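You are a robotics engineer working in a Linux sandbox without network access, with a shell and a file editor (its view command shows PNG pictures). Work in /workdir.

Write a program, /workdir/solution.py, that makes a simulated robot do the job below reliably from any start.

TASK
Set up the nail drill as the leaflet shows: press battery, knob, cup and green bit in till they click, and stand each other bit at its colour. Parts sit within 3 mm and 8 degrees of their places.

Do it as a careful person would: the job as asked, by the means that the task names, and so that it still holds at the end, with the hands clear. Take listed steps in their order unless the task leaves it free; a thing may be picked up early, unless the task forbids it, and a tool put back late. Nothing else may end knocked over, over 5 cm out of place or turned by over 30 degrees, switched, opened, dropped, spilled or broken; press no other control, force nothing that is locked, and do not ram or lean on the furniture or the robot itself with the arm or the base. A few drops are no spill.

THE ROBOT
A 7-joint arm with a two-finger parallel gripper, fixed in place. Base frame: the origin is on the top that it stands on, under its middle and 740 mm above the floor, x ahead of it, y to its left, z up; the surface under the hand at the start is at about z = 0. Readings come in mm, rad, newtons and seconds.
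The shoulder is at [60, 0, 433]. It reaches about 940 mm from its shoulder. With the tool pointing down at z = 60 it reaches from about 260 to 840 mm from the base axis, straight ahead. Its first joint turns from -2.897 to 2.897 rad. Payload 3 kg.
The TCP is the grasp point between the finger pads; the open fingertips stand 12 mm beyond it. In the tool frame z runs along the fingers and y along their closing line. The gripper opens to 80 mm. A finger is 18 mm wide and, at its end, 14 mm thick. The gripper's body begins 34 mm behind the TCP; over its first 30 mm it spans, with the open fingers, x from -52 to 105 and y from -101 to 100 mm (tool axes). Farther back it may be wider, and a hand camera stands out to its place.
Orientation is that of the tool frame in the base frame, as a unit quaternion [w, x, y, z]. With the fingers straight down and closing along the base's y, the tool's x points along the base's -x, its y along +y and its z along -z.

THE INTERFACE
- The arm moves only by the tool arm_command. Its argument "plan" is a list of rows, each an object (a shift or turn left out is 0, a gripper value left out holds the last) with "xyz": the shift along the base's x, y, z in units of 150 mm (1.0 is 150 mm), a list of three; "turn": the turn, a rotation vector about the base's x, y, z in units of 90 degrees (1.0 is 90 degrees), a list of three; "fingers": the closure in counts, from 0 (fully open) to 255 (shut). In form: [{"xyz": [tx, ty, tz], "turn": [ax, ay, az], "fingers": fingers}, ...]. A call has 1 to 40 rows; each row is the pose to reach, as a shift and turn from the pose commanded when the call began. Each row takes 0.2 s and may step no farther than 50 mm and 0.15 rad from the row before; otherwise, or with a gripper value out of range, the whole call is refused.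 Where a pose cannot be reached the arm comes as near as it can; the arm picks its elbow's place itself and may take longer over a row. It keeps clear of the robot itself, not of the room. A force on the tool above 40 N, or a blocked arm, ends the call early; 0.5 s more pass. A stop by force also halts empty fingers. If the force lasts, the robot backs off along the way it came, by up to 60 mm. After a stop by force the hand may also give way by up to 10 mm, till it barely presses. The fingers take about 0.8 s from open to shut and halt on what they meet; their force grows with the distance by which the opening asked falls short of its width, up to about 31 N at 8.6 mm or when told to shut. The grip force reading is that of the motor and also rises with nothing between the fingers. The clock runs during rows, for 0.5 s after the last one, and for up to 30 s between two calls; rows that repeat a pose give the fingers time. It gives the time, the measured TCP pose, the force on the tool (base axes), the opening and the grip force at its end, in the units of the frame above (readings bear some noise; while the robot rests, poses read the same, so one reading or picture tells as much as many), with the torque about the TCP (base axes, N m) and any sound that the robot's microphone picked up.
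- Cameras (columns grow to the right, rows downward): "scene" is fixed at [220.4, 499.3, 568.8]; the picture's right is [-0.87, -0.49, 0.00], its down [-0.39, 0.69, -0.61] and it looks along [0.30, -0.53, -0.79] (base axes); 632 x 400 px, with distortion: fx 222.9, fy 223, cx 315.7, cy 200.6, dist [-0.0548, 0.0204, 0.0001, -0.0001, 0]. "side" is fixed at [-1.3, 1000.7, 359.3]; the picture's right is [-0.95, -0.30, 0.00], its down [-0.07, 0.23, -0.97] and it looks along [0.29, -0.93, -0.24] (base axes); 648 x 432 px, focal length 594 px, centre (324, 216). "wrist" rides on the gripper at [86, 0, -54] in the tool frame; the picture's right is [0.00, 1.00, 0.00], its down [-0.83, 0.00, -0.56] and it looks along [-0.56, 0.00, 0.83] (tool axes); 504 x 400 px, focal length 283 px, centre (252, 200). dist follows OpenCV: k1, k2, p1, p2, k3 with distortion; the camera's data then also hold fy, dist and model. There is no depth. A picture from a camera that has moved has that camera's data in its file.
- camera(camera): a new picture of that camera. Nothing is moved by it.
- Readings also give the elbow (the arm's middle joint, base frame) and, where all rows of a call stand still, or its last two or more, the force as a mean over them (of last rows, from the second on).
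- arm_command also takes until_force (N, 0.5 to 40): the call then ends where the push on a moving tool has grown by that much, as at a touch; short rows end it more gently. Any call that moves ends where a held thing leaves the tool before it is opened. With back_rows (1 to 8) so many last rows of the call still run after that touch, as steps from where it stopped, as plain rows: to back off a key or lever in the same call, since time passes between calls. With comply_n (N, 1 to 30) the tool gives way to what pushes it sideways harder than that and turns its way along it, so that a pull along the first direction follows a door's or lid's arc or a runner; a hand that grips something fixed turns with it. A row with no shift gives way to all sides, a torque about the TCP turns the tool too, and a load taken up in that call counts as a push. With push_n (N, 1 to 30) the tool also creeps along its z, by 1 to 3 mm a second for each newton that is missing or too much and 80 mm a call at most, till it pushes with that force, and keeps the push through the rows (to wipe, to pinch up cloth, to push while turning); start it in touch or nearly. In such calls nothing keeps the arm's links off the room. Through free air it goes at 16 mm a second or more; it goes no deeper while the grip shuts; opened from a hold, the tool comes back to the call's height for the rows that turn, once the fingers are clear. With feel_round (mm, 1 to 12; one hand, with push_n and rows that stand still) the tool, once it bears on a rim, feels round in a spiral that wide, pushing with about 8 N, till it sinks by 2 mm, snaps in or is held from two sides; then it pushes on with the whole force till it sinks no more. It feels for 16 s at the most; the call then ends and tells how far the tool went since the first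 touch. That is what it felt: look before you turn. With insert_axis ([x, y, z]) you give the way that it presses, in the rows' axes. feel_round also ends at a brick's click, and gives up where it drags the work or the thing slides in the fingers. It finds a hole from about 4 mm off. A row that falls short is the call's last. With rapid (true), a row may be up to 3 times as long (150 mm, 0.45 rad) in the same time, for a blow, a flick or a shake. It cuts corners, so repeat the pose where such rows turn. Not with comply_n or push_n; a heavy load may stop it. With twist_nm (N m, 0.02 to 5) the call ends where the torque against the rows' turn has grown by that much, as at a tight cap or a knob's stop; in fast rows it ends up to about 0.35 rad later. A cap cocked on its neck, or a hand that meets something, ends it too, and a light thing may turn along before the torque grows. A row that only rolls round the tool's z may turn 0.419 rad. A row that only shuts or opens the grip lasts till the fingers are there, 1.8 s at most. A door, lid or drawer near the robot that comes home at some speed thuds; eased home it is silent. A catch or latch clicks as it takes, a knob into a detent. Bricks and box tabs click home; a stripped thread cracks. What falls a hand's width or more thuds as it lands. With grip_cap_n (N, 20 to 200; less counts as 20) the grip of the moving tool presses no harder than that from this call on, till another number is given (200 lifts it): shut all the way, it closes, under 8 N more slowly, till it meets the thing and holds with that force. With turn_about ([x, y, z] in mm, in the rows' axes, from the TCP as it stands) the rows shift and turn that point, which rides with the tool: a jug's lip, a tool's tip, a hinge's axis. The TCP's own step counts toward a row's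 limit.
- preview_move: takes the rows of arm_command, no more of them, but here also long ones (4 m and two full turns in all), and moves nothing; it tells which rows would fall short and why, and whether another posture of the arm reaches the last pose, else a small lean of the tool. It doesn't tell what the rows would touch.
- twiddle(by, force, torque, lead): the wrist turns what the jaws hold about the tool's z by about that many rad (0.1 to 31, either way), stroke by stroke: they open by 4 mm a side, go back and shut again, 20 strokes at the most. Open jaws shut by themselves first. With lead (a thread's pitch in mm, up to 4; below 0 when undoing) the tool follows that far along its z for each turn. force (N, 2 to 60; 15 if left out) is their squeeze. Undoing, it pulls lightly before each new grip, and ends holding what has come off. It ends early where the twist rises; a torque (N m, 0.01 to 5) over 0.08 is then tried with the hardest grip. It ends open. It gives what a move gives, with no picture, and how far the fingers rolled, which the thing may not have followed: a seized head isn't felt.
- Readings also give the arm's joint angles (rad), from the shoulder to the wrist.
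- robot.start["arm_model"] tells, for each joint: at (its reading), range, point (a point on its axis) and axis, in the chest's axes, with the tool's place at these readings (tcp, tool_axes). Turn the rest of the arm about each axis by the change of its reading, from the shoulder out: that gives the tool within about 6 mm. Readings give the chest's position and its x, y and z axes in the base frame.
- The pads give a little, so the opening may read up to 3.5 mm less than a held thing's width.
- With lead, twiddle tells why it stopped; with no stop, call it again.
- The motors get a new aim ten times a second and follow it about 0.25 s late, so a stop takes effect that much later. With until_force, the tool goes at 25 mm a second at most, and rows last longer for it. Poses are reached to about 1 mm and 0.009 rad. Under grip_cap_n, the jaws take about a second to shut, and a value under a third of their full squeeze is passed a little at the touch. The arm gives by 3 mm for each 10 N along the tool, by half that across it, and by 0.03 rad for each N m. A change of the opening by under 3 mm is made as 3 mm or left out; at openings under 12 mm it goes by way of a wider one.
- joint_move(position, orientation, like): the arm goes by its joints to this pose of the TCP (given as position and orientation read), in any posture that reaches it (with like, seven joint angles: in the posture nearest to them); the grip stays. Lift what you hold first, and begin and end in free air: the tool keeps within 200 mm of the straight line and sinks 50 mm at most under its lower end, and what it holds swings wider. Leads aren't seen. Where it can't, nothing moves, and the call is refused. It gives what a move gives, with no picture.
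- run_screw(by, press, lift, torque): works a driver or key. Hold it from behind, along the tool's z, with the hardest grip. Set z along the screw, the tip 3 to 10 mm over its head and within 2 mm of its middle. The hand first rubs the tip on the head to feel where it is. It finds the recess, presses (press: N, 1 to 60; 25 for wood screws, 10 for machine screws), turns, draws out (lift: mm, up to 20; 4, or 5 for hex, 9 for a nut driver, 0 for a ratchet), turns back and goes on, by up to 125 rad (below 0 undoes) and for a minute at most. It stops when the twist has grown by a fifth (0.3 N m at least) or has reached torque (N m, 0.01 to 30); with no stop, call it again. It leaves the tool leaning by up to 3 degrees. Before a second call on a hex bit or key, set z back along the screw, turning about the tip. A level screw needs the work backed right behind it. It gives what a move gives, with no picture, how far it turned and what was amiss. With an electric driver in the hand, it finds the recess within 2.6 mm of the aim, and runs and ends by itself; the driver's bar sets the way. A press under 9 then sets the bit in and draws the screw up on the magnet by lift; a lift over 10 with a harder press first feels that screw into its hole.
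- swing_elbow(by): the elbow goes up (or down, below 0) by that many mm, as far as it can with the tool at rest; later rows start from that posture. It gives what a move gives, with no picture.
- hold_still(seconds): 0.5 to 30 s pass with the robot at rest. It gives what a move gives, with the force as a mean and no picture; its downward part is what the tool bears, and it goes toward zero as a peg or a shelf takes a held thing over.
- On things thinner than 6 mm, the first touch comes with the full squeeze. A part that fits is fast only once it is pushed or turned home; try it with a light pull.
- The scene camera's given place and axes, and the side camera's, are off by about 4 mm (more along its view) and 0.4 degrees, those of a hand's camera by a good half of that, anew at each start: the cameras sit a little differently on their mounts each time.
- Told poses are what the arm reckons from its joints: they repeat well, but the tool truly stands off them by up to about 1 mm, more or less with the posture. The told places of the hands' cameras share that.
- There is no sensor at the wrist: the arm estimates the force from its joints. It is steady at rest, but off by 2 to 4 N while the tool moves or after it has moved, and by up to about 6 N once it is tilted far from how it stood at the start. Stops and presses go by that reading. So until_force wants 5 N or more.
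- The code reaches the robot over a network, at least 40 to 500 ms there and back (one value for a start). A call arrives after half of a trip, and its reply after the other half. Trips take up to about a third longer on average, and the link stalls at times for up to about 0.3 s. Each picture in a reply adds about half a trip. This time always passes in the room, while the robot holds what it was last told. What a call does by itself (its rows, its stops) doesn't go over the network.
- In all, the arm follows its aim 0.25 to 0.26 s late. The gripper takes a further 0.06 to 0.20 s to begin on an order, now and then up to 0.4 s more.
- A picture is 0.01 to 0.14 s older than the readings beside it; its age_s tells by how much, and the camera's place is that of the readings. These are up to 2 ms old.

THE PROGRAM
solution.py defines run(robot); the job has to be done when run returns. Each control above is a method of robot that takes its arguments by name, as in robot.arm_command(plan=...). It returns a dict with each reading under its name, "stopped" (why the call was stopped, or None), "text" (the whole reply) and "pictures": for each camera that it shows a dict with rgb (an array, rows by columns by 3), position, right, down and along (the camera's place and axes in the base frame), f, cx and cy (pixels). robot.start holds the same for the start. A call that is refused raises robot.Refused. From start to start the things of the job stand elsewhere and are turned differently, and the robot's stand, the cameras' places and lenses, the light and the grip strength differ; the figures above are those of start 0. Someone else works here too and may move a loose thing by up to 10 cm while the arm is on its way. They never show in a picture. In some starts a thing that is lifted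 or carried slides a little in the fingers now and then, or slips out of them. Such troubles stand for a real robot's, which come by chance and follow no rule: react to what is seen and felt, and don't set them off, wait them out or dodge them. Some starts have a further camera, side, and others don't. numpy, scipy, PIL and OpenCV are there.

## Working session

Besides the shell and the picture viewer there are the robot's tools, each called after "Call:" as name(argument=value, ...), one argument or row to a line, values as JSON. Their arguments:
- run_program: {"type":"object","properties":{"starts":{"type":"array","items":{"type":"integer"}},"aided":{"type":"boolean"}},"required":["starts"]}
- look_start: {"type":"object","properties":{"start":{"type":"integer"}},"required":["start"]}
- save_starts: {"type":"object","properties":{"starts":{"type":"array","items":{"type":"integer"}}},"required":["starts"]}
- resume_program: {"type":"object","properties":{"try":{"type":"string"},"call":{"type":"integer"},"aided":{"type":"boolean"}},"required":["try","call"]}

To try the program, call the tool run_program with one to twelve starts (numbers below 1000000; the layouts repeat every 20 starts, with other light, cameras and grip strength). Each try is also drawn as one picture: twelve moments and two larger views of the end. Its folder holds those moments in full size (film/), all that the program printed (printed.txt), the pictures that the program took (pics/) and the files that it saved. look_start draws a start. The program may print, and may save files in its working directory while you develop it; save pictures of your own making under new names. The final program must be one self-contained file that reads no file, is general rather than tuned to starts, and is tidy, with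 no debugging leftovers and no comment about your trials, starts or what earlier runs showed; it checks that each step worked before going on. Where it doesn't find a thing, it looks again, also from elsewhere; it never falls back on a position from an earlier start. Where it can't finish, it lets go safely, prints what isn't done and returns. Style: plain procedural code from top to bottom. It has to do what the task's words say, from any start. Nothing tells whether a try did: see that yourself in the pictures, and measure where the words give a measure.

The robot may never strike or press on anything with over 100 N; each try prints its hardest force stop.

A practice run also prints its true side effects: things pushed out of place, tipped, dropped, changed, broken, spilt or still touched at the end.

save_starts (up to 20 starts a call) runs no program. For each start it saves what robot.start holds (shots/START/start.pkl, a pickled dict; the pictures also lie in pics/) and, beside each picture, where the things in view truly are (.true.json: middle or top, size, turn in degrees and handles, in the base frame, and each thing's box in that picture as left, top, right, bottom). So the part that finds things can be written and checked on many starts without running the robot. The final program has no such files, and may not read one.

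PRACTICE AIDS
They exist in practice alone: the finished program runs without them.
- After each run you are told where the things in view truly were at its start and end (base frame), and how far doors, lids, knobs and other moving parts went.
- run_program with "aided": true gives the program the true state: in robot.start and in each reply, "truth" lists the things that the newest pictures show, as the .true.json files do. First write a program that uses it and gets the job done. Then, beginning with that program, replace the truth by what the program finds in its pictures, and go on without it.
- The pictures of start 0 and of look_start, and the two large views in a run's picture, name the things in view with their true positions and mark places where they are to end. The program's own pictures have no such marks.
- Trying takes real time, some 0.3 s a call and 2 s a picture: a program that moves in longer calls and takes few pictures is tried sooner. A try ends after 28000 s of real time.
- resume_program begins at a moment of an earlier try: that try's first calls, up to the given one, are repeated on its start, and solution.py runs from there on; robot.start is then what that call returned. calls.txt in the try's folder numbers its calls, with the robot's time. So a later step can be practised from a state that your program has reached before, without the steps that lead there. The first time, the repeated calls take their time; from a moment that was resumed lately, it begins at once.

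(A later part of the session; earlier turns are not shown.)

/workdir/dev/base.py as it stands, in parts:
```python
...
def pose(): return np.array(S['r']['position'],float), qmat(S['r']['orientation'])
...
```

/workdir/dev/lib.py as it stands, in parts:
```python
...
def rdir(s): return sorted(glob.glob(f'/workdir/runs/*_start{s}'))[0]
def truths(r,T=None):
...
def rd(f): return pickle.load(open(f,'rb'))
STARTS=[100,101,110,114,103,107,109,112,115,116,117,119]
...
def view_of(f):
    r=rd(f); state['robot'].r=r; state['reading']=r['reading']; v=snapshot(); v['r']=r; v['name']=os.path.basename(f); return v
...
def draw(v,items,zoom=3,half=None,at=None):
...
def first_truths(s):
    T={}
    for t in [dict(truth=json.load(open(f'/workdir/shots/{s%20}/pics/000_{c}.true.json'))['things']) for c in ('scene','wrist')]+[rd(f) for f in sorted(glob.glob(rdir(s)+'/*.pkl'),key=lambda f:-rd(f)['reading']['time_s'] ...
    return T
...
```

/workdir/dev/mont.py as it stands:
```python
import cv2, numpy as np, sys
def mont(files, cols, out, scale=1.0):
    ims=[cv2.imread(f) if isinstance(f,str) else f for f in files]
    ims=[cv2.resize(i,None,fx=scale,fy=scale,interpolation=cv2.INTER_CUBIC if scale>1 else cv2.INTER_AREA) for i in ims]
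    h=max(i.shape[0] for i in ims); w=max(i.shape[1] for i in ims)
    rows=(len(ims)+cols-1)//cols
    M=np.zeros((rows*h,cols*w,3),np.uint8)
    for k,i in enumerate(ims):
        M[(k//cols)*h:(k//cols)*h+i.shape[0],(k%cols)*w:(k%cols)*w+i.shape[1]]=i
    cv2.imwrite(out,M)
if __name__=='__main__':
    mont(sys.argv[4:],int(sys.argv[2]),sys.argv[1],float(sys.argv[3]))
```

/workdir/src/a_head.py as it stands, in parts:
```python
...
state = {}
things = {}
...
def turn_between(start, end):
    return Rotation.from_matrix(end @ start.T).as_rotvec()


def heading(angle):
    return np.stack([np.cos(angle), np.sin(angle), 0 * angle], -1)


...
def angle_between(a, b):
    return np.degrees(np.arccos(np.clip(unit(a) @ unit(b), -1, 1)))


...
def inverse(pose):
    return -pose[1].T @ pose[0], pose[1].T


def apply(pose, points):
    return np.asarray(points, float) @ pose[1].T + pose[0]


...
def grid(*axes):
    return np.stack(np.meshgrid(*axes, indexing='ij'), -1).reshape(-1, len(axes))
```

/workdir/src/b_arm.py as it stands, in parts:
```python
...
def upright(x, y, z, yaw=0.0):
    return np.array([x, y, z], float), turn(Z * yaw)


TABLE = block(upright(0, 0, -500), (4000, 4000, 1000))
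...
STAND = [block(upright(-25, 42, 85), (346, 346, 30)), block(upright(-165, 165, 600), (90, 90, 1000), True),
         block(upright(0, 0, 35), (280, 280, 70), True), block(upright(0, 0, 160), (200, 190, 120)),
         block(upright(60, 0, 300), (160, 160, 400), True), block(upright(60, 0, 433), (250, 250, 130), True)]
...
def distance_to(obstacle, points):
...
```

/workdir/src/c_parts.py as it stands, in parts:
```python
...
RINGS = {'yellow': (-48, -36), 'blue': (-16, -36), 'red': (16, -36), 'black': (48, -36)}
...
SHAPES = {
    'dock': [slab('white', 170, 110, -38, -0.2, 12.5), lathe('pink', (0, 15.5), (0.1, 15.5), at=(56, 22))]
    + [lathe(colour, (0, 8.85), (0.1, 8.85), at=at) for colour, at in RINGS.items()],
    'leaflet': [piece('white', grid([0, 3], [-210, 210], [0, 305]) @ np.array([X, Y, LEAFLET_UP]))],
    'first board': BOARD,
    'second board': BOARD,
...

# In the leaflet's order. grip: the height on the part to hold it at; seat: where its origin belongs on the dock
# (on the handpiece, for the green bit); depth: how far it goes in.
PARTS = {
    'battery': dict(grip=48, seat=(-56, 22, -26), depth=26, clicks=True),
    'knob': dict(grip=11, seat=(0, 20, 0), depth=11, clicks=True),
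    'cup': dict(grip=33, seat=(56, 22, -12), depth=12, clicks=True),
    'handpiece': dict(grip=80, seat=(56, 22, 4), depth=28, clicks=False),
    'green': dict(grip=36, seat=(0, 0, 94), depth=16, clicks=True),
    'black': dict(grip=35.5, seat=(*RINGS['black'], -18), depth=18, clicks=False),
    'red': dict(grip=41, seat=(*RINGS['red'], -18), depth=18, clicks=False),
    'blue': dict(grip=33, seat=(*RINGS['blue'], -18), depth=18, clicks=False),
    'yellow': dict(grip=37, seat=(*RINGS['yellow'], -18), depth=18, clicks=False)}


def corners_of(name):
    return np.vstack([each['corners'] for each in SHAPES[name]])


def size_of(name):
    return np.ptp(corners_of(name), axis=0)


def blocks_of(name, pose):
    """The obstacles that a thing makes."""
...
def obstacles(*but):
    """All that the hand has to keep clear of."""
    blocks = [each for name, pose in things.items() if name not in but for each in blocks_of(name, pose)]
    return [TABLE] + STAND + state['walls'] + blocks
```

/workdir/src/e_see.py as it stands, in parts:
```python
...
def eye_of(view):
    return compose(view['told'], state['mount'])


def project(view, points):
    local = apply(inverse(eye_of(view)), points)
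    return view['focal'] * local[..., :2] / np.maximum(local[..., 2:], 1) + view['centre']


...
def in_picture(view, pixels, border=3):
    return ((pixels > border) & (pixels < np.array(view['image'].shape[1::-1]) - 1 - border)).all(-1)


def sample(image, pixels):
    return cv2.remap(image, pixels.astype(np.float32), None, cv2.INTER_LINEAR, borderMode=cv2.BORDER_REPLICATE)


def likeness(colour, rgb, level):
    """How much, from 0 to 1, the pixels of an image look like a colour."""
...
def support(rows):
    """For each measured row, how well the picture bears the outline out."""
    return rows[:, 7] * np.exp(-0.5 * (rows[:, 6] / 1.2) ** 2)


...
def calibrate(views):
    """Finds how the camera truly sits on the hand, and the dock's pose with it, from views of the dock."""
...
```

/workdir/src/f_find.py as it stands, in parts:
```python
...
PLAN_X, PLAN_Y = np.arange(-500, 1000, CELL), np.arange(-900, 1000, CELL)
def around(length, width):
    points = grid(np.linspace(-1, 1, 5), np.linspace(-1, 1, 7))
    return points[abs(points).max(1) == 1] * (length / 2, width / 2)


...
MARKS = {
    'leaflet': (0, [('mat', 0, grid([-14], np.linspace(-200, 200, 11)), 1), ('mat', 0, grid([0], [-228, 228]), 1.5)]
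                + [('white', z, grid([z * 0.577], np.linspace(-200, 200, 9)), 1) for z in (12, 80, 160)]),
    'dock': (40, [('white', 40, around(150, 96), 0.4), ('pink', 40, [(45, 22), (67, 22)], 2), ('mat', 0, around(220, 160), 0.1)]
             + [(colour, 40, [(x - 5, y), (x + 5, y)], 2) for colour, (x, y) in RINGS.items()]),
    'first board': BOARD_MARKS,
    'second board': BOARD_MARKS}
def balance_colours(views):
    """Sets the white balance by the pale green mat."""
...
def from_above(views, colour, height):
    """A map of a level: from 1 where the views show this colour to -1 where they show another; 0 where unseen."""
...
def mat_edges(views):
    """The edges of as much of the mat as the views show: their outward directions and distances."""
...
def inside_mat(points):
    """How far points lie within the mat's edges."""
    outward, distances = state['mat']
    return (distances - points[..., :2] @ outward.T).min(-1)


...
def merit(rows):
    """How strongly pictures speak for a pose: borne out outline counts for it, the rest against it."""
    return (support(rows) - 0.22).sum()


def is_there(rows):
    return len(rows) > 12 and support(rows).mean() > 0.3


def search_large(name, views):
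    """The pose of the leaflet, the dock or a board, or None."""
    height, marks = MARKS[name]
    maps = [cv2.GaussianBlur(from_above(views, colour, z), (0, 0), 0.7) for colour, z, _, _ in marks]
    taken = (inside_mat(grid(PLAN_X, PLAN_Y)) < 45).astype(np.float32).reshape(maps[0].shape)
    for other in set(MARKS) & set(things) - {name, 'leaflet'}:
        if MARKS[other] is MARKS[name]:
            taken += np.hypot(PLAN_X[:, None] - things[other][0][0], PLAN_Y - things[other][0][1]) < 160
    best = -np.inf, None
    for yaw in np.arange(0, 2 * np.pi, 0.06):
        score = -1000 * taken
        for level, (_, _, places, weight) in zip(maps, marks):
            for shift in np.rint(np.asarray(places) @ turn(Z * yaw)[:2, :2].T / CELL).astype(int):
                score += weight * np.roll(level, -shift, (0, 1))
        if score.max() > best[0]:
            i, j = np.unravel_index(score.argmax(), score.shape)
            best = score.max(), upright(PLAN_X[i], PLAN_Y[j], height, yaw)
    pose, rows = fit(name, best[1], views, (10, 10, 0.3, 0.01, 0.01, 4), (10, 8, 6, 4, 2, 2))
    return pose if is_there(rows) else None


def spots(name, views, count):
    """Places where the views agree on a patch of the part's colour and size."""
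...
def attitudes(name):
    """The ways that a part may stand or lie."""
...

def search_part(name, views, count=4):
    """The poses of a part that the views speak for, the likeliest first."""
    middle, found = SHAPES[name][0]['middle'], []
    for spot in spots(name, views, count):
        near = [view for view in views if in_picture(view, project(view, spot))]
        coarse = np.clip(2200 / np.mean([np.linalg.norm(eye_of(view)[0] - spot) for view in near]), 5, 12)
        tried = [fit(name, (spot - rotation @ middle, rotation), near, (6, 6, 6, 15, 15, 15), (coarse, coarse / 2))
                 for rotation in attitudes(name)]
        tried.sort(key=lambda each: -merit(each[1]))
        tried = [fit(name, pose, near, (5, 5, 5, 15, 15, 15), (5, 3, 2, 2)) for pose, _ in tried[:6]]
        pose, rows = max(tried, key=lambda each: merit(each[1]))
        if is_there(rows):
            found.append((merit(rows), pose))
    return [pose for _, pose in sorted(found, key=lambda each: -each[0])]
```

```bash
cd /workdir; python - <<'EOF'
import re
p='src/c_parts.py'; s=open(p).read()
old=s[s.index("# In the leaflet's order."):s.index("def corners_of")]
new='''# In the leaflet's order. grip: the height on the part to hold it at; seat: where its origin belongs on the dock
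# (on the handpiece, for the green bit); depth: how far it goes in there; sunk: how far it goes into a board.
PARTS = {
    'battery': dict(grip=48, seat=(-56, 22, -26), depth=26, sunk=0, clicks=True),
    'knob': dict(grip=11, seat=(0, 20, 0), depth=11, sunk=0, clicks=True),
    'cup': dict(grip=33, seat=(56, 22, -12), depth=12, sunk=12, clicks=True),
    'handpiece': dict(grip=80, seat=(56, 22, 4), depth=28, sunk=16, clicks=False),
    'green': dict(grip=36, seat=(0, 0, 94), depth=16, sunk=15, clicks=True),
    'black': dict(grip=35.5, seat=(*RINGS['black'], -18), depth=18, sunk=15, clicks=False),
    'red': dict(grip=41, seat=(*RINGS['red'], -18), depth=18, sunk=15, clicks=False),
    'blue': dict(grip=33, seat=(*RINGS['blue'], -18), depth=18, sunk=15, clicks=False),
    'yellow': dict(grip=37, seat=(*RINGS['yellow'], -18), depth=18, sunk=15, clicks=False)}


'''
s=s.replace(old,new)
s=s.replace('''    """All that the hand has to keep clear of."""
    blocks''','''    """All that the hand has to keep clear of."""
    but += (state['held'],)
    blocks''')
open(p,'w').write(s)
p='src/f_find.py'; s=open(p).read()
s=s.replace('''    """The pose of the leaflet, the dock or a board, or None."""''','''    """The likeliest pose of the leaflet, the dock or a board."""''')
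s=s.replace('''    pose, rows = fit(name, best[1], views, (10, 10, 0.3, 0.01, 0.01, 4), (10, 8, 6, 4, 2, 2))
    return pose if is_there(rows) else None
''','''    return fit(name, best[1], views, (10, 10, 0.3, 0.01, 0.01, 4), (10, 8, 6, 4, 2, 2))[0]
''')
old=s[s.index("def search_part"):]
new='''def unrest(name, pose):
    """How far a part in this pose would float over what bears it, or lie buried in it."""
    blocks = [TABLE, STAND[0]] + [blocks_of(other, things[other])[0] for other in things if other not in PARTS]
    depths = (0, PARTS[name]['sunk'], PARTS[name]['depth']) if pose[1][2, 2] > 0.95 else (0,)
    points = np.array([apply(pose, np.maximum(corners_of(name), (-99, -99, depth))) for depth in depths])
    return abs(np.min([distance_to(each, points).min(1) for each in blocks], 0)).min()


def search_part(name, views, count=4):
    """The poses of a part that the views speak for, the likeliest first."""
    def worth(found):
        return merit(found[1]) / (1 + (unrest(name, found[0]) / (0.03 * distance)) ** 2)

    middle, candidates = SHAPES[name][0]['middle'], []
    for spot in spots(name, views, count):
        near = [view for view in views if in_picture(view, project(view, spot))]
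        distance = np.mean([np.linalg.norm(eye_of(view)[0] - spot) for view in near])
        coarse = np.clip(2200 / distance, 5, 12)
        tried = [fit(name, (spot - rotation @ middle, rotation), near, (6, 6, 6, 15, 15, 15), (coarse, coarse / 2))
                 for rotation in attitudes(name)]
        tried = [fit(name, pose, near, (5, 5, 5, 15, 15, 15), (5, 3, 2, 2)) for pose, _ in sorted(tried, key=worth)[-6:]]
        best = max(tried, key=worth)
        if is_there(best[1]) and unrest(name, best[0]) < 0.04 * distance:
            candidates.append((worth(best) * support(best[1]).mean(), best[0]))
    return [pose for _, pose in sorted(candidates, key=lambda each: -each[0])]
'''
s=s.replace(old,new)
open(p,'w').write(s)
EOF
(python dev/t5.py 100 101 110 114 103 107 > out/a.txt &  python dev/t5.py 109 112 115 116 117 119 > out/b.txt; wait); cat out/a.txt out/b.txt
```

```text
100 7.3 leafl 2/-0/0.68 dock 3/0/0.84 first 2/-0/0.84 secon 3/-0/0.61
    18.6 hand 3/2:0/0.65/1 cup 14/84:90/0.83/3 batt 347/12:0/0.45/4 knob 2/5:0/0.64/3 gree 3/0:0/0.96/2 red 3/3:3/0.94/4 blue 3/1:0/0.99/2 yell 5/4:3/0.94/3 blac 3/7:0/0.94/4
101 8.3 leafl 6/1/0.71 dock 5/0/0.67 first 5/-0/0.65 secon 3/-0/0.52
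    19.0 hand 2/1:0/0.69/1 cup 2/5:0/0.60/2 batt 5/1:0/0.66/3 knob 1/5:0/0.70/3 gree 5/5:0/0.97/2 red 3/1:3/0.92/4 blue 2/99:101/0.78/4 yell 2/1:3/0.89/4 blac 2/6:0/0.95/4
110 5.8 leafl 2/0/0.65 dock 4/-0/0.75 first 2/-0/0.76 secon 1/-0/0.40
    14.1 hand 3/2:0/0.60/1 cup 5/5:0/0.42/2 batt 2/1:0/0.68/2 knob 4/6:0/0.64/3 gree 11/34:0/0.83/2 red 1/6:3/0.90/3 blue 4/31:30/0.59/3 yell 4/12:3/0.74/4 blac 2/7:0/0.95/4
114 7.2 leafl 4/0/0.72 dock 3/-0/0.80 first 2/0/0.86 secon 3/0/0.53
    18.3 hand 1/0:0/0.67/1 cup 7/5:0/0.47/3 batt 4/1:0/0.77/2 knob 1/2:0/0.67/3 gree 3/1:0/0.95/2 red 2/3:3/0.92/3 blue 3/98:101/0.70/3 yell 1/1:3/0.92/3 blac 1/87:82/0.73/4
103 7.8 leafl 5/-1/0.67 dock 5/-0/0.81 first 2/-1/0.66 secon 1/-0/0.73
    24.9 hand 1/1:0/0.76/2 cup 2/108:108/0.86/3 batt 316/6:0/0.77/2 knob 1/4:0/0.67/4 gree 1/1:0/0.96/2 red 1/4:3/0.90/4 blue 1/1:0/0.98/1 yell 2/3:3/0.92/4 blac 3/9:0/0.94/4
107 7.7 leafl 4/0/0.69 dock 3/0/0.72 first 2/0/0.75 secon 3/-1/0.76
    22.0 hand 2/0:0/0.66/2 cup 2/93:90/0.87/2 batt 6/2:0/0.57/2 knob 3/7:0/0.71/4 gree 13/177:0/0.70/3 red 2/5:3/0.95/4 blue 3/0:0/0.99/2 yell 4/2:3/0.94/3 blac 2/83:82/0.72/4
109 7.4 leafl 50/0/0.45 dock 4/-0/0.73 first 4/0/0.78 secon 3/-0/0.49
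    20.5 hand 0/0:0/0.69/1 cup 1/71:70/0.71/3 batt 1/1:0/0.73/4 knob 2/4:0/0.69/3 gree 2/2:0/0.96/2 red 1/3:3/0.94/3 blue 1/3:0/1.00/2 yell 1/1:3/0.89/3 blac 1/85:82/0.70/4
112 7.6 leafl 1/0/0.84 dock 2/0/0.76 first 2/0/0.78 secon 3/0/0.47
    22.2 hand 3/2:0/0.66/2 cup 9/108:106/0.71/3 batt 4/0:0/0.73/4 knob 5/3:0/0.66/4 gree 1/4:0/0.84/3 red 2/4:3/0.84/4 blue 3/0:0/0.99/3 yell 1/1:3/0.80/4 blac 2/3:0/0.93/4
115 6.5 leafl 1/-0/0.64 dock 1/-1/0.64 first 1/-0/0.75 secon 1/0/0.63
    23.4 hand 5/1:0/0.60/1 cup 5/86:90/0.79/2 batt 224/4:0/0.74/2 knob 4/14:0/0.73/3 gree 5/2:0/0.89/2 red 6/5:3/0.81/4 blue 4/1:0/0.89/3 yell 6/2:3/0.93/3 blac 4/6:0/0.80/4
116 6.7 leafl 6/-1/0.61 dock 2/0/0.94 first 2/0/0.88 secon 4/-1/0.76
    20.0 hand 2/1:0/0.61/2 cup 10/174:0/0.64/1 batt 3/0:0/0.73/3 knob 2/7:0/0.65/2 gree 5/0:0/0.95/2 red 3/2:3/0.97/2 blue 3/0:0/0.99/2 yell 3/5:3/0.90/4 blac 3/82:82/0.75/4
117 6.3 leafl 4/0/0.72 dock 346/139/0.08 first 2/0/0.52 secon 4/0/0.35
    20.4 hand 1/3:0/0.60/1 cup 12/19:0/0.35/2 batt 4/2:0/0.69/2 knob 4/19:0/0.66/3 gree 2/3:0/0.90/2 red 1/3:3/0.82/3 blue 1/98:101/0.66/3 yell 2/3:3/0.78/4 blac 2/86:82/0.61/4
119 6.7 leafl 2/0/0.87 dock 2/0/0.91 first 0/-0/0.79 secon 493/14/0.71
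    16.7 hand 1/0:0/0.62/1 cup 2/3:0/0.64/1 batt 2/0:0/0.63/3 knob 3/8:0/0.68/1 gree 9/10:0/0.90/2 red 2/7:3/0.94/4 blue 3/30:30/0.80/2 yell 9/1:3/0.88/3 blac 4/13:0/0.83/4
```

```bash
cd /workdir; cat > dev/t6.py <<'EOF'
exec(open('/workdir/dev/lib.py').read())
s=117
d=rdir(s); V=[view_of(f'{d}/s{k}.pkl') for k in range(5)]; T=first_truths(s)
things.clear(); state['mount']=upright(0,0,0); balance_colours(V); print(state['balance'])
state['mat']=mat_edges(V)
print(T['dock']['pose'][0], inside_mat(T['dock']['pose'][0]))
height,marks=MARKS['dock']
for colour,z,places,w in marks:
    m=cv2.GaussianBlur(from_above(V,colour,z),(0,0),.7); P=apply(T['dock']['pose'],np.c_[places,np.zeros(len(places))])
    print(colour,w,m[np.rint((P[:,0]-PLAN_X[0])/CELL).astype(int),np.rint((P[:,1]-PLAN_Y[0])/CELL).astype(int)])
v=min(V,key=lambda v:np.linalg.norm(project(v,T['dock']['pose'][0])-v['centre']))
os.system('rm -f out/a.png'); cv2.imwrite('out/a.png',draw(v,[],2))
EOF
python dev/t6.py
```

```text
[0.93 1.   0.98]
[353. 196.  40.] 319.0
white 0.4 [0.9  0.99 0.99 0.99 0.6  0.97 0.99 0.98 0.91 0.96 0.94 0.96 0.97 0.93 0.98 0.98 0.98 0.85 0.95 0.83]
pink 2 [ 0.46 -0.06]
mat 0.1 [1.   1.   0.85 0.88 0.7  0.89 1.   1.   0.53 1.   0.87 1.   0.77 1.   1.   1.   1.   1.   1.   0.99]
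yellow 2 [-0.58 -0.8 ]
blue 2 [ 0.02 -0.32]
red 2 [-0.7  -0.79]
black 2 [-0.34 -0.61]
```

View /workdir/out/a.png

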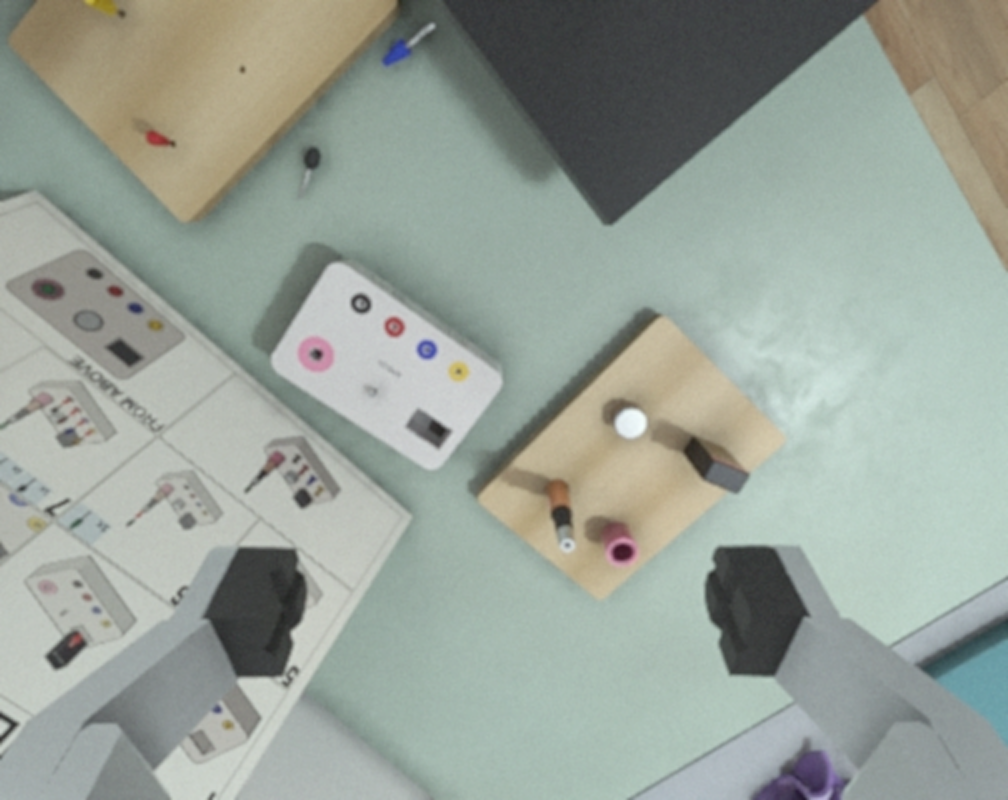

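```bash
cd /workdir; python - <<'EOF'
p='src/f_find.py'; s=open(p).read()
s=s.replace("""    maps = [cv2.GaussianBlur(from_above(views, colour, z), (0, 0), 0.7) for colour, z, _, _ in marks]
    taken = (inside_mat(grid(PLAN_X, PLAN_Y)) < 45).astype(np.float32).reshape(maps[0].shape)
    for other in set(MARKS) & set(things) - {name, 'leaflet'}:
        if MARKS[other] is MARKS[name]:
            taken += np.hypot(PLAN_X[:, None] - things[other][0][0], PLAN_Y - things[other][0][1]) < 160
    best = -np.inf, None
    for yaw in np.arange(0, 2 * np.pi, 0.06):
        score = -1000 * taken
""","""    maps = [cv2.GaussianBlur(cv2.dilate(from_above(views, colour, z), np.ones((3 if len(places) == 1 else 1,) * 2)),
                             (0, 0), 0.7) for colour, z, places, _ in marks]
    cells = grid(PLAN_X, PLAN_Y, [10])
    taken = inside_mat(cells) < 45
    for other in list(MARKS)[:list(MARKS).index(name)]:
        taken |= distance_to(blocks_of(other, things[other])[0], cells) < 45
    best = -np.inf, None
    for yaw in np.arange(0, 2 * np.pi, 0.06):
        score = -1000 * taken.reshape(maps[0].shape).astype(np.float32)
""")
s=s.replace("""    'dock': (40, [('white', 40, around(150, 96), 0.4), ('pink', 40, [(45, 22), (67, 22)], 2), ('mat', 0, around(220, 160), 0.1)]
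             + [(colour, 40, [(x - 5, y), (x + 5, y)], 2) for colour, (x, y) in RINGS.items()]),
""","""    'dock': (40, [('white', 40, around(150, 96), 0.4), ('mat', 0, around(220, 160), 0.3), ('pink', 40, [(56, 22)], 4)]
             + [(colour, 40, [at], 4) for colour, at in RINGS.items()]),
""")
open(p,'w').write(s)
EOF
cat > dev/t7.py <<'EOF'
exec(open('/workdir/dev/lib.py').read())
for s in [int(a) for a in sys.argv[1:]] or STARTS:
    d=rdir(s); V=[view_of(f'{d}/s{k}.pkl') for k in range(5)]; T=first_truths(s)
    things.clear(); state['mount']=upright(0,0,0); t0=time.time(); balance_colours(V)
    state['mat']=mat_edges(V); out=[]
    for n in MARKS:
        p=search_large(n,V)
        things[n]=p; g=min([t['pose'] for k,t in T.items() if k[-4:]==n[-4:]],key=lambda g:np.linalg.norm(g[0]-p[0]),default=p)
        a=np.degrees(turn_between(g[1],p[1])[2]); a=(a+90)%180-90 if 'board' in n else a
        out.append(f"{n[:5]} {np.linalg.norm(g[0]-p[0]):.0f}/{a:.0f}/{support(fit(n,p,V,(.1,)*6,(2,))[1]).mean():.2f}")
    print(s,round(time.time()-t0,1),' '.join(out))
EOF
(python dev/t7.py 100 101 110 114 103 107 > out/a.txt &  python dev/t7.py 109 112 115 116 117 119 > out/b.txt; wait); cat out/a.txt out/b.txt
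```

```text
100 7.8 leafl 2/-0/0.68 dock 3/0/0.84 first 2/-0/0.84 secon 3/-0/0.61
101 7.5 leafl 6/1/0.71 dock 5/0/0.67 first 5/-0/0.65 secon 3/-0/0.52
110 7.1 leafl 2/0/0.65 dock 4/-0/0.75 first 2/-0/0.76 secon 1/-0/0.40
114 8.0 leafl 4/0/0.72 dock 3/-0/0.80 first 2/0/0.86 secon 3/0/0.53
103 9.1 leafl 5/-1/0.67 dock 5/-0/0.81 first 2/-1/0.66 secon 1/-0/0.73
107 9.4 leafl 4/0/0.69 dock 3/0/0.72 first 2/0/0.75 secon 3/-1/0.76
109 8.5 leafl 50/0/0.45 dock 4/-0/0.73 first 4/0/0.78 secon 3/-0/0.49
112 7.8 leafl 1/0/0.84 dock 2/0/0.76 first 2/0/0.78 secon 3/0/0.47
115 6.9 leafl 1/-0/0.64 dock 1/-1/0.64 first 1/-0/0.75 secon 1/0/0.63
116 8.1 leafl 6/-1/0.61 dock 2/0/0.94 first 2/0/0.88 secon 4/-1/0.76
117 8.3 leafl 4/0/0.72 dock 3/-0/0.42 first 2/-0/0.51 secon 4/0/0.35
119 8.0 leafl 2/0/0.87 dock 2/0/0.91 first 0/-0/0.79 secon 493/14/0.71
```

```bash
cd /workdir; sed -i "s/depths = (0, PARTS\[name\]\['sunk'\], PARTS\[name\]\['depth'\]) if/depths = (0, PARTS[name]['sunk']) if/" src/f_find.py
cat > dev/t8.py <<'EOF'
exec(open('/workdir/dev/lib.py').read())
for s in [int(a) for a in sys.argv[1:]] or STARTS:
    d=rdir(s); V=[view_of(f'{d}/s{k}.pkl') for k in range(5)]; T=first_truths(s)
    things.clear(); state['mount']=upright(0,0,0); t0=time.time(); balance_colours(V)
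    state['mat']=mat_edges(V); out=[]
    for n in MARKS: things[n]=search_large(n,V)
    calibrate([view_of(f'{d}/dock{k}.pkl') for k in range(6 if s!=115 else 2)])
    for n in MARKS:
        if n!='dock': things[n]=fit(n,things[n],V,(5,5,.3,.01,.01,2))[0]
    if s==115:
        v=view_of(f'{d}/dock5.pkl'); things['dock']=fit('dock',truths(v['r'])['dock']['pose'],[v],(5,5,.3,.01,.01,2))[0]
    W={}
    for n in ['handpiece','cup','battery','knob','green','red','blue','yellow','black']:
        W[n]=[view_of(f) for f in sorted(glob.glob(f'{d}/{n}[01].pkl'))]
        if not W[n]: continue
        t=truths(W[n][-1]['r']).get(n)
        c=search_part(n,W[n],3)
        if not c: out.append(n+' NONE'); continue
        things[n]=c[0]; o=n[:4]
        for p in c:
            cen=apply(p,Z*size_of(n)[2]/2); rows=fit(n,p,W[n],(.1,)*6,(2,))[1]
            o+=f" {np.linalg.norm(cen-t['centre']):.1f}/{angle_between(p[1][:,2],Z):.0f}:{t['tilt']}/{support(rows).mean():.2f}/{merit(rows):.0f}" if p is c[0] else f" ({support(rows).mean():.2f}/{merit(rows):.0f})"
        out.append(o)
    print(s,round(time.time()-t0),' | '.join(out))
    pickle.dump((dict(things),{k:state[k] for k in('mount','balance','mat')}),open(f'out/world{s}.pkl','wb'))
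EOF
(python dev/t8.py 100 101 110 114 103 107 > out/a.txt &  python dev/t8.py 109 112 115 116 117 119 > out/b.txt; wait); cat out/a.txt out/b.txt
```

```text
100 29 hand 0.8/0:0/0.63/117 | cup 0.9/91:90/0.85/156 | batt 3.8/8:0/0.60/90 | knob 1.0/1:0/0.56/104 (0.33/33) | gree 1.1/0:0/0.96/67 | red 0.8/3:3/0.95/64 (0.46/14) | blue 0.6/0:0/0.99/64 (0.42/21) (0.38/17) | yell 0.9/3:3/0.92/65 (0.56/18) | blac 1.3/1:0/0.93/59 (0.93/58)
101 25 hand 0.5/0:0/0.65/128 | cup 11.4/178:0/0.71/107 | batt 1.4/0:0/0.72/141 | knob 0.7/1:0/0.53/95 | gree 1.4/0:0/0.95/62 (0.30/11) | red 1.4/2:3/0.91/64 | blue 1.5/100:101/0.77/107 (0.36/21) | yell 1.0/2:3/0.93/68 (0.51/15) | blac 1.3/0:0/0.92/63
110 18 hand 7.7/2:0/0.43/54 | cup 12.5/177:0/0.66/97 | batt 1.6/0:0/0.70/138 | knob NONE | gree 1.1/0:0/0.93/52 (0.36/14) (0.32/10) | red 1.0/2:3/0.92/58 | blue 1.7/30:30/0.74/35 (0.34/9) | yell 1.8/5:3/0.79/53 (0.52/15) | blac 0.7/1:0/0.89/61
114 20 hand 1.3/0:0/0.62/119 | cup 11.4/178:0/0.72/110 | batt 2.3/1:0/0.59/107 (0.24/2) | knob 1.3/1:0/0.49/86 (0.31/9) | gree 1.3/1:0/0.95/59 (0.32/12) (0.32/12) | red 1.4/3:3/0.94/63 | blue 0.6/103:101/0.73/97 | yell 1.8/2:3/0.90/66 (0.34/15) (0.33/15) | blac 2.9/80:82/0.52/54
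103 26 hand 0.5/0:0/0.69/157 | cup 0.8/107:108/0.87/166 | battery NONE | knob 0.9/1:0/0.55/109 | gree 1.4/0:0/0.98/60 (0.47/30) (0.34/13) | red 0.6/2:3/0.94/64 (0.36/10) | blue 0.8/0:0/1.00/60 | yell 0.8/2:3/0.94/73 | blac 0.4/1:0/0.95/67 (0.35/12)
107 28 hand 1.1/0:0/0.61/114 | cup 1.8/91:90/0.83/150 | batt 22.8/0:0/0.33/16 (0.42/12) (0.31/5) | knob 1.3/2:0/0.59/123 | gree 1.1/0:0/0.96/60 (0.35/15) | red 0.9/3:3/0.92/63 (0.53/24) (0.37/19) | blue 1.0/0:0/0.98/67 (0.33/14) | yell 2.0/2:3/0.95/65 | blac 0.9/84:82/0.71/90 (0.70/88)
109 23 hand 1.4/0:0/0.63/125 | cup 1.7/70:70/0.80/143 | batt 1.8/0:0/0.71/133 (0.39/4) | knob 1.8/1:0/0.55/107 | gree 1.0/1:0/0.94/61 | red 0.8/3:3/0.89/68 (0.47/21) (0.33/16) | blue 0.3/0:0/0.98/63 (0.97/63) | yell 0.8/3:3/0.85/59 (0.49/14) | blac 1.1/83:82/0.60/64
112 26 hand 0.5/0:0/0.60/118 | cup 1.6/105:106/0.71/114 | batt 1.1/0:0/0.74/139 | knob 1.5/1:0/0.49/83 | gree 1.3/2:0/0.93/55 (0.32/12) | red 0.7/3:3/0.90/59 (0.36/12) | blue 0.7/2:0/0.87/58 | yell 1.5/3:3/0.80/56 (0.53/16) | blac 0.7/2:0/0.94/63
115 23 hand 0.6/0:0/0.70/157 | cup 1.3/91:90/0.80/143 | batt 54.1/108:0/0.35/17 | knob 0.5/2:0/0.60/122 | gree 1.9/0:0/0.93/60 (0.36/16) | red 1.2/2:3/0.93/65 (0.53/23) (0.51/22) | blue 3.8/0:0/1.00/62 (0.40/19) | yell 1.9/3:3/0.90/68 | blac 1.6/4:0/0.87/61 (0.32/8)
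116 19 hand 1.3/0:0/0.64/135 | cup 1.1/0:0/0.75/124 | battery NONE | knob 1.9/1:0/0.56/119 | gree 1.2/0:0/0.94/62 (0.36/16) | red 1.1/4:3/0.94/60 (0.55/23) (0.35/16) | blue NONE | yell 1.2/2:3/0.93/76 (0.47/15) (0.30/12) | blac 1.5/82:82/0.72/90
117 26 hand 0.8/0:0/0.59/101 | cup 11.3/179:0/0.69/99 | batt 1.6/0:0/0.72/135 (0.36/8) | knob 0.9/1:0/0.52/91 | gree 1.2/1:0/0.94/54 (0.34/13) | red 1.2/1:3/0.90/62 (0.34/10) | blue 0.9/101:101/0.73/100 | yell 1.5/3:3/0.85/54 (0.49/12) | blac 1.7/81:82/0.57/61
119 26 hand 5.5/1:0/0.47/67 | cup 12.1/178:0/0.59/81 | batt 221.5/105:0/0.34/10 | knob 2.0/0:0/0.60/102 | gree 1.3/1:0/0.92/57 (0.36/16) | red 0.7/3:3/0.87/61 (0.55/24) | blue 0.8/30:30/0.87/70 (0.35/17) | yell 0.8/2:3/0.89/79 | blac 0.8/2:0/0.92/61
```

```bash
cd /workdir; cat >> dev/lib.py <<'EOF'
def world(s):
    t,st=rd(f'/workdir/out/world{s}.pkl'); things.clear(); things.update(t); state.update(st)
def show(ims,cols):
    os.system('rm -f /workdir/out/a.png'); mont(ims,cols,'/workdir/out/a.png')
EOF
cat > dev/t6.py <<'EOF'
exec(open('/workdir/dev/lib.py').read())
ims=[]
for s,n in [(103,'battery'),(116,'battery'),(107,'battery'),(115,'battery'),(119,'battery'),(110,'handpiece'),(119,'handpiece'),(101,'cup')]:
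    world(s); d=rdir(s)
    for k in (0,1):
        v=view_of(f'{d}/{n}{k}.pkl'); t=truths(v['r'])[n]; print(s,n,t['centre'],t['yaw'],t['size'])
        things.pop(n,None)
        ims.append(draw(v,[(n,t['pose'])],1.5 if 0 else 2,90))
show(ims,4)
EOF
python dev/t6.py
```

```text
103 battery [220.0, 543.0, 49.0] -76.0 [35.0, 21.0, 58.0]
103 battery [220.0, 543.0, 49.0] -76.0 [35.0, 21.0, 58.0]
116 battery [172.0, 360.0, 49.0] -77.0 [35.0, 21.0, 58.0]
116 battery [172.0, 360.0, 49.0] -77.0 [35.0, 21.0, 58.0]
107 battery [185.0, 435.0, 49.0] -59.0 [35.0, 21.0, 58.0]
107 battery [185.0, 435.0, 49.0] -59.0 [35.0, 21.0, 58.0]
115 battery [184.0, 372.0, 49.0] -60.0 [35.0, 21.0, 58.0]
115 battery [184.0, 372.0, 49.0] -60.0 [35.0, 21.0, 58.0]
119 battery [365.0, 83.0, 49.0] -98.0 [35.0, 21.0, 58.0]
119 battery [365.0, 83.0, 49.0] -98.0 [35.0, 21.0, 58.0]
110 handpiece [520.0, 26.0, 59.0] 39.0 [20.0, 20.0, 110.0]
110 handpiece [520.0, 26.0, 59.0] 39.0 [20.0, 20.0, 110.0]
119 handpiece [438.0, -35.0, 59.0] 62.0 [20.0, 20.0, 110.0]
119 handpiece [438.0, -35.0, 59.0] 62.0 [20.0, 20.0, 110.0]
101 cup [611.0, 135.0, 30.0] 42.0 [30.0, 30.0, 44.0]
101 cup [611.0, 135.0, 30.0] 42.0 [30.0, 30.0, 44.0]
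```

View /workdir/out/a.png

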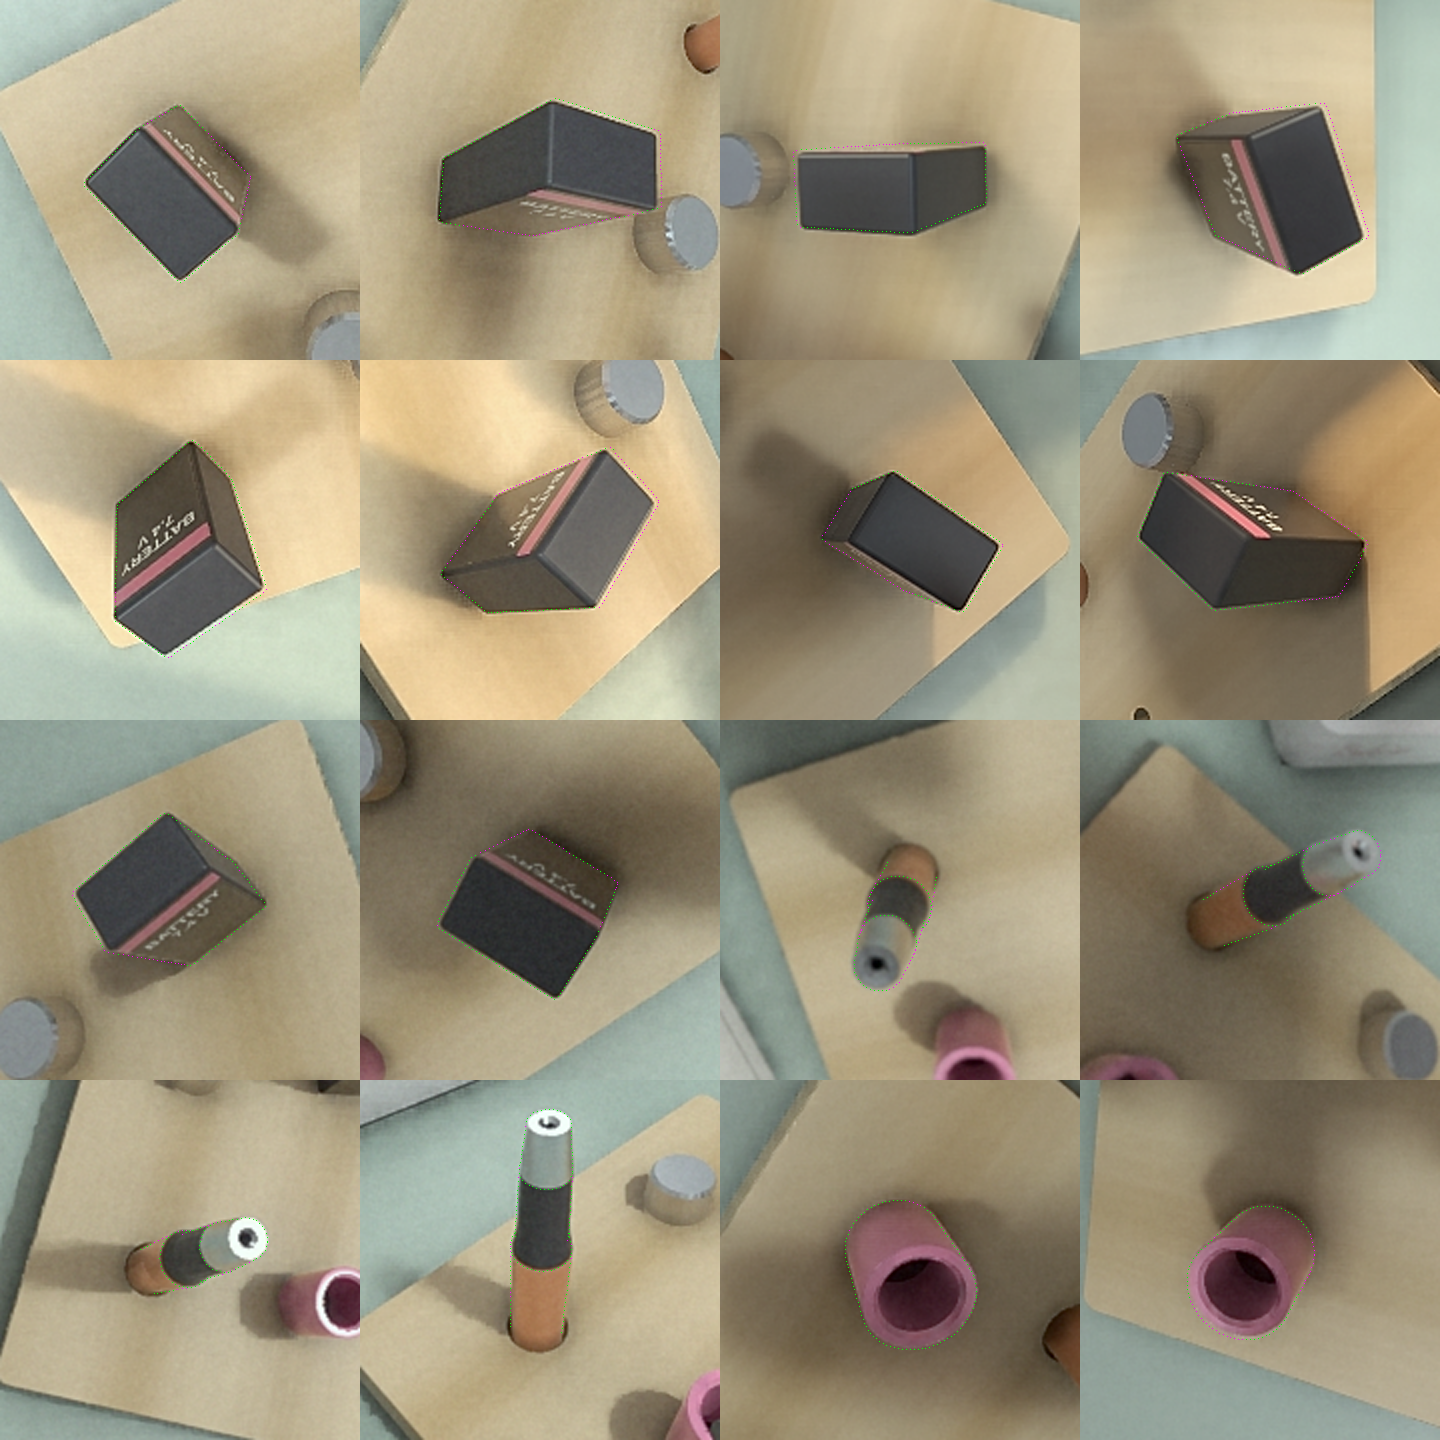

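```bash
cd /workdir; cat > dev/t6.py <<'EOF'
exec(open('/workdir/dev/lib.py').read())
ims=[]
for s in STARTS:
    world(s); d=rdir(s)
    for k in (0,1):
        v=view_of(f'{d}/battery{k}.pkl'); t=truths(v['r'])['battery']; things.pop('battery',None)
        p=fit('battery',t['pose'],[v],(1,1,.1,.1,.1,1))[0]
        e=apply(inverse(p),eye_of(v)[0]); side=np.sign(e[1])
        if abs(e[1])<50: continue
        P=grid(np.arange(62,-2,-.25),np.arange(-20,20,.25)); P=np.c_[P[:,1]*-side,np.full(len(P),side*10.3),P[:,0]]
        im=sample(v['image'],project(v,apply(p,P)).reshape(256,160,2))
        like=likeness('red',im,v['level'])+likeness('pink',im,v['level']); r=(im[...,0]-im[...,1])[:,50:110].mean(1); zz=np.arange(62,-2,-.25); m=zz[r>(r.max()+np.median(r))/2]
        print(s,side,m.min(),m.max(),cv2.cvtColor(im[r.argmax():r.argmax()+1,80:81]*state['balance'],cv2.COLOR_RGB2HSV)[0,0])
        ims.append(cv2.cvtColor((np.clip(im,0,1)*255).astype(np.uint8),cv2.COLOR_RGB2BGR))
ims=ims[:8]
for s in (101,110,114,116,117,119):
    world(s); d=rdir(s); v=view_of(f'{d}/cup0.pkl'); t=truths(v['r'])['cup']; things.pop('cup',None)
    p=fit('cup',t['pose'],[v],(1,1,.1,.1,.1,1))[0]
    P=grid(np.arange(0,6.28,.1),np.arange(0,20,.125)); P=heading(P[:,0])*P[:,1:]+Z*43.8
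    im=sample(v['image'],project(v,apply(p,P)).reshape(63,160,2)); g=im.mean((0,2)); dg=np.gradient(g); print('cup edge',np.argmax(dg[40:112])*.125+5)
    ims.append(cv2.cvtColor((np.clip(im,0,1)*255).astype(np.uint8),cv2.COLOR_RGB2BGR))
show(ims,8)
EOF
python dev/t6.py
```

```text
101 1.0 48.75 54.5 [350.1    0.49   0.46]
110 1.0 48.5 54.75 [346.45   0.49   0.53]
114 1.0 48.75 54.75 [347.44   0.48   0.5 ]
107 1.0 48.5 54.25 [351.86   0.45   0.65]
107 1.0 48.0 54.25 [5.95 0.41 0.76]
109 1.0 48.5 54.5 [355.28   0.41   0.59]
112 -1.0 48.25 54.5 [355.52   0.41   0.49]
115 -1.0 48.75 54.5 [359.83   0.49   0.88]
116 1.0 48.5 54.5 [359.76   0.37   0.58]
117 1.0 48.25 54.75 [352.94   0.41   0.57]
117 1.0 47.5 54.25 [2.19 0.32 0.59]
119 1.0 48.25 54.5 [357.49   0.38   0.53]
cup edge 11.875
cup edge 10.25
cup edge 10.5
cup edge 10.625
cup edge 10.25
cup edge 10.75
```

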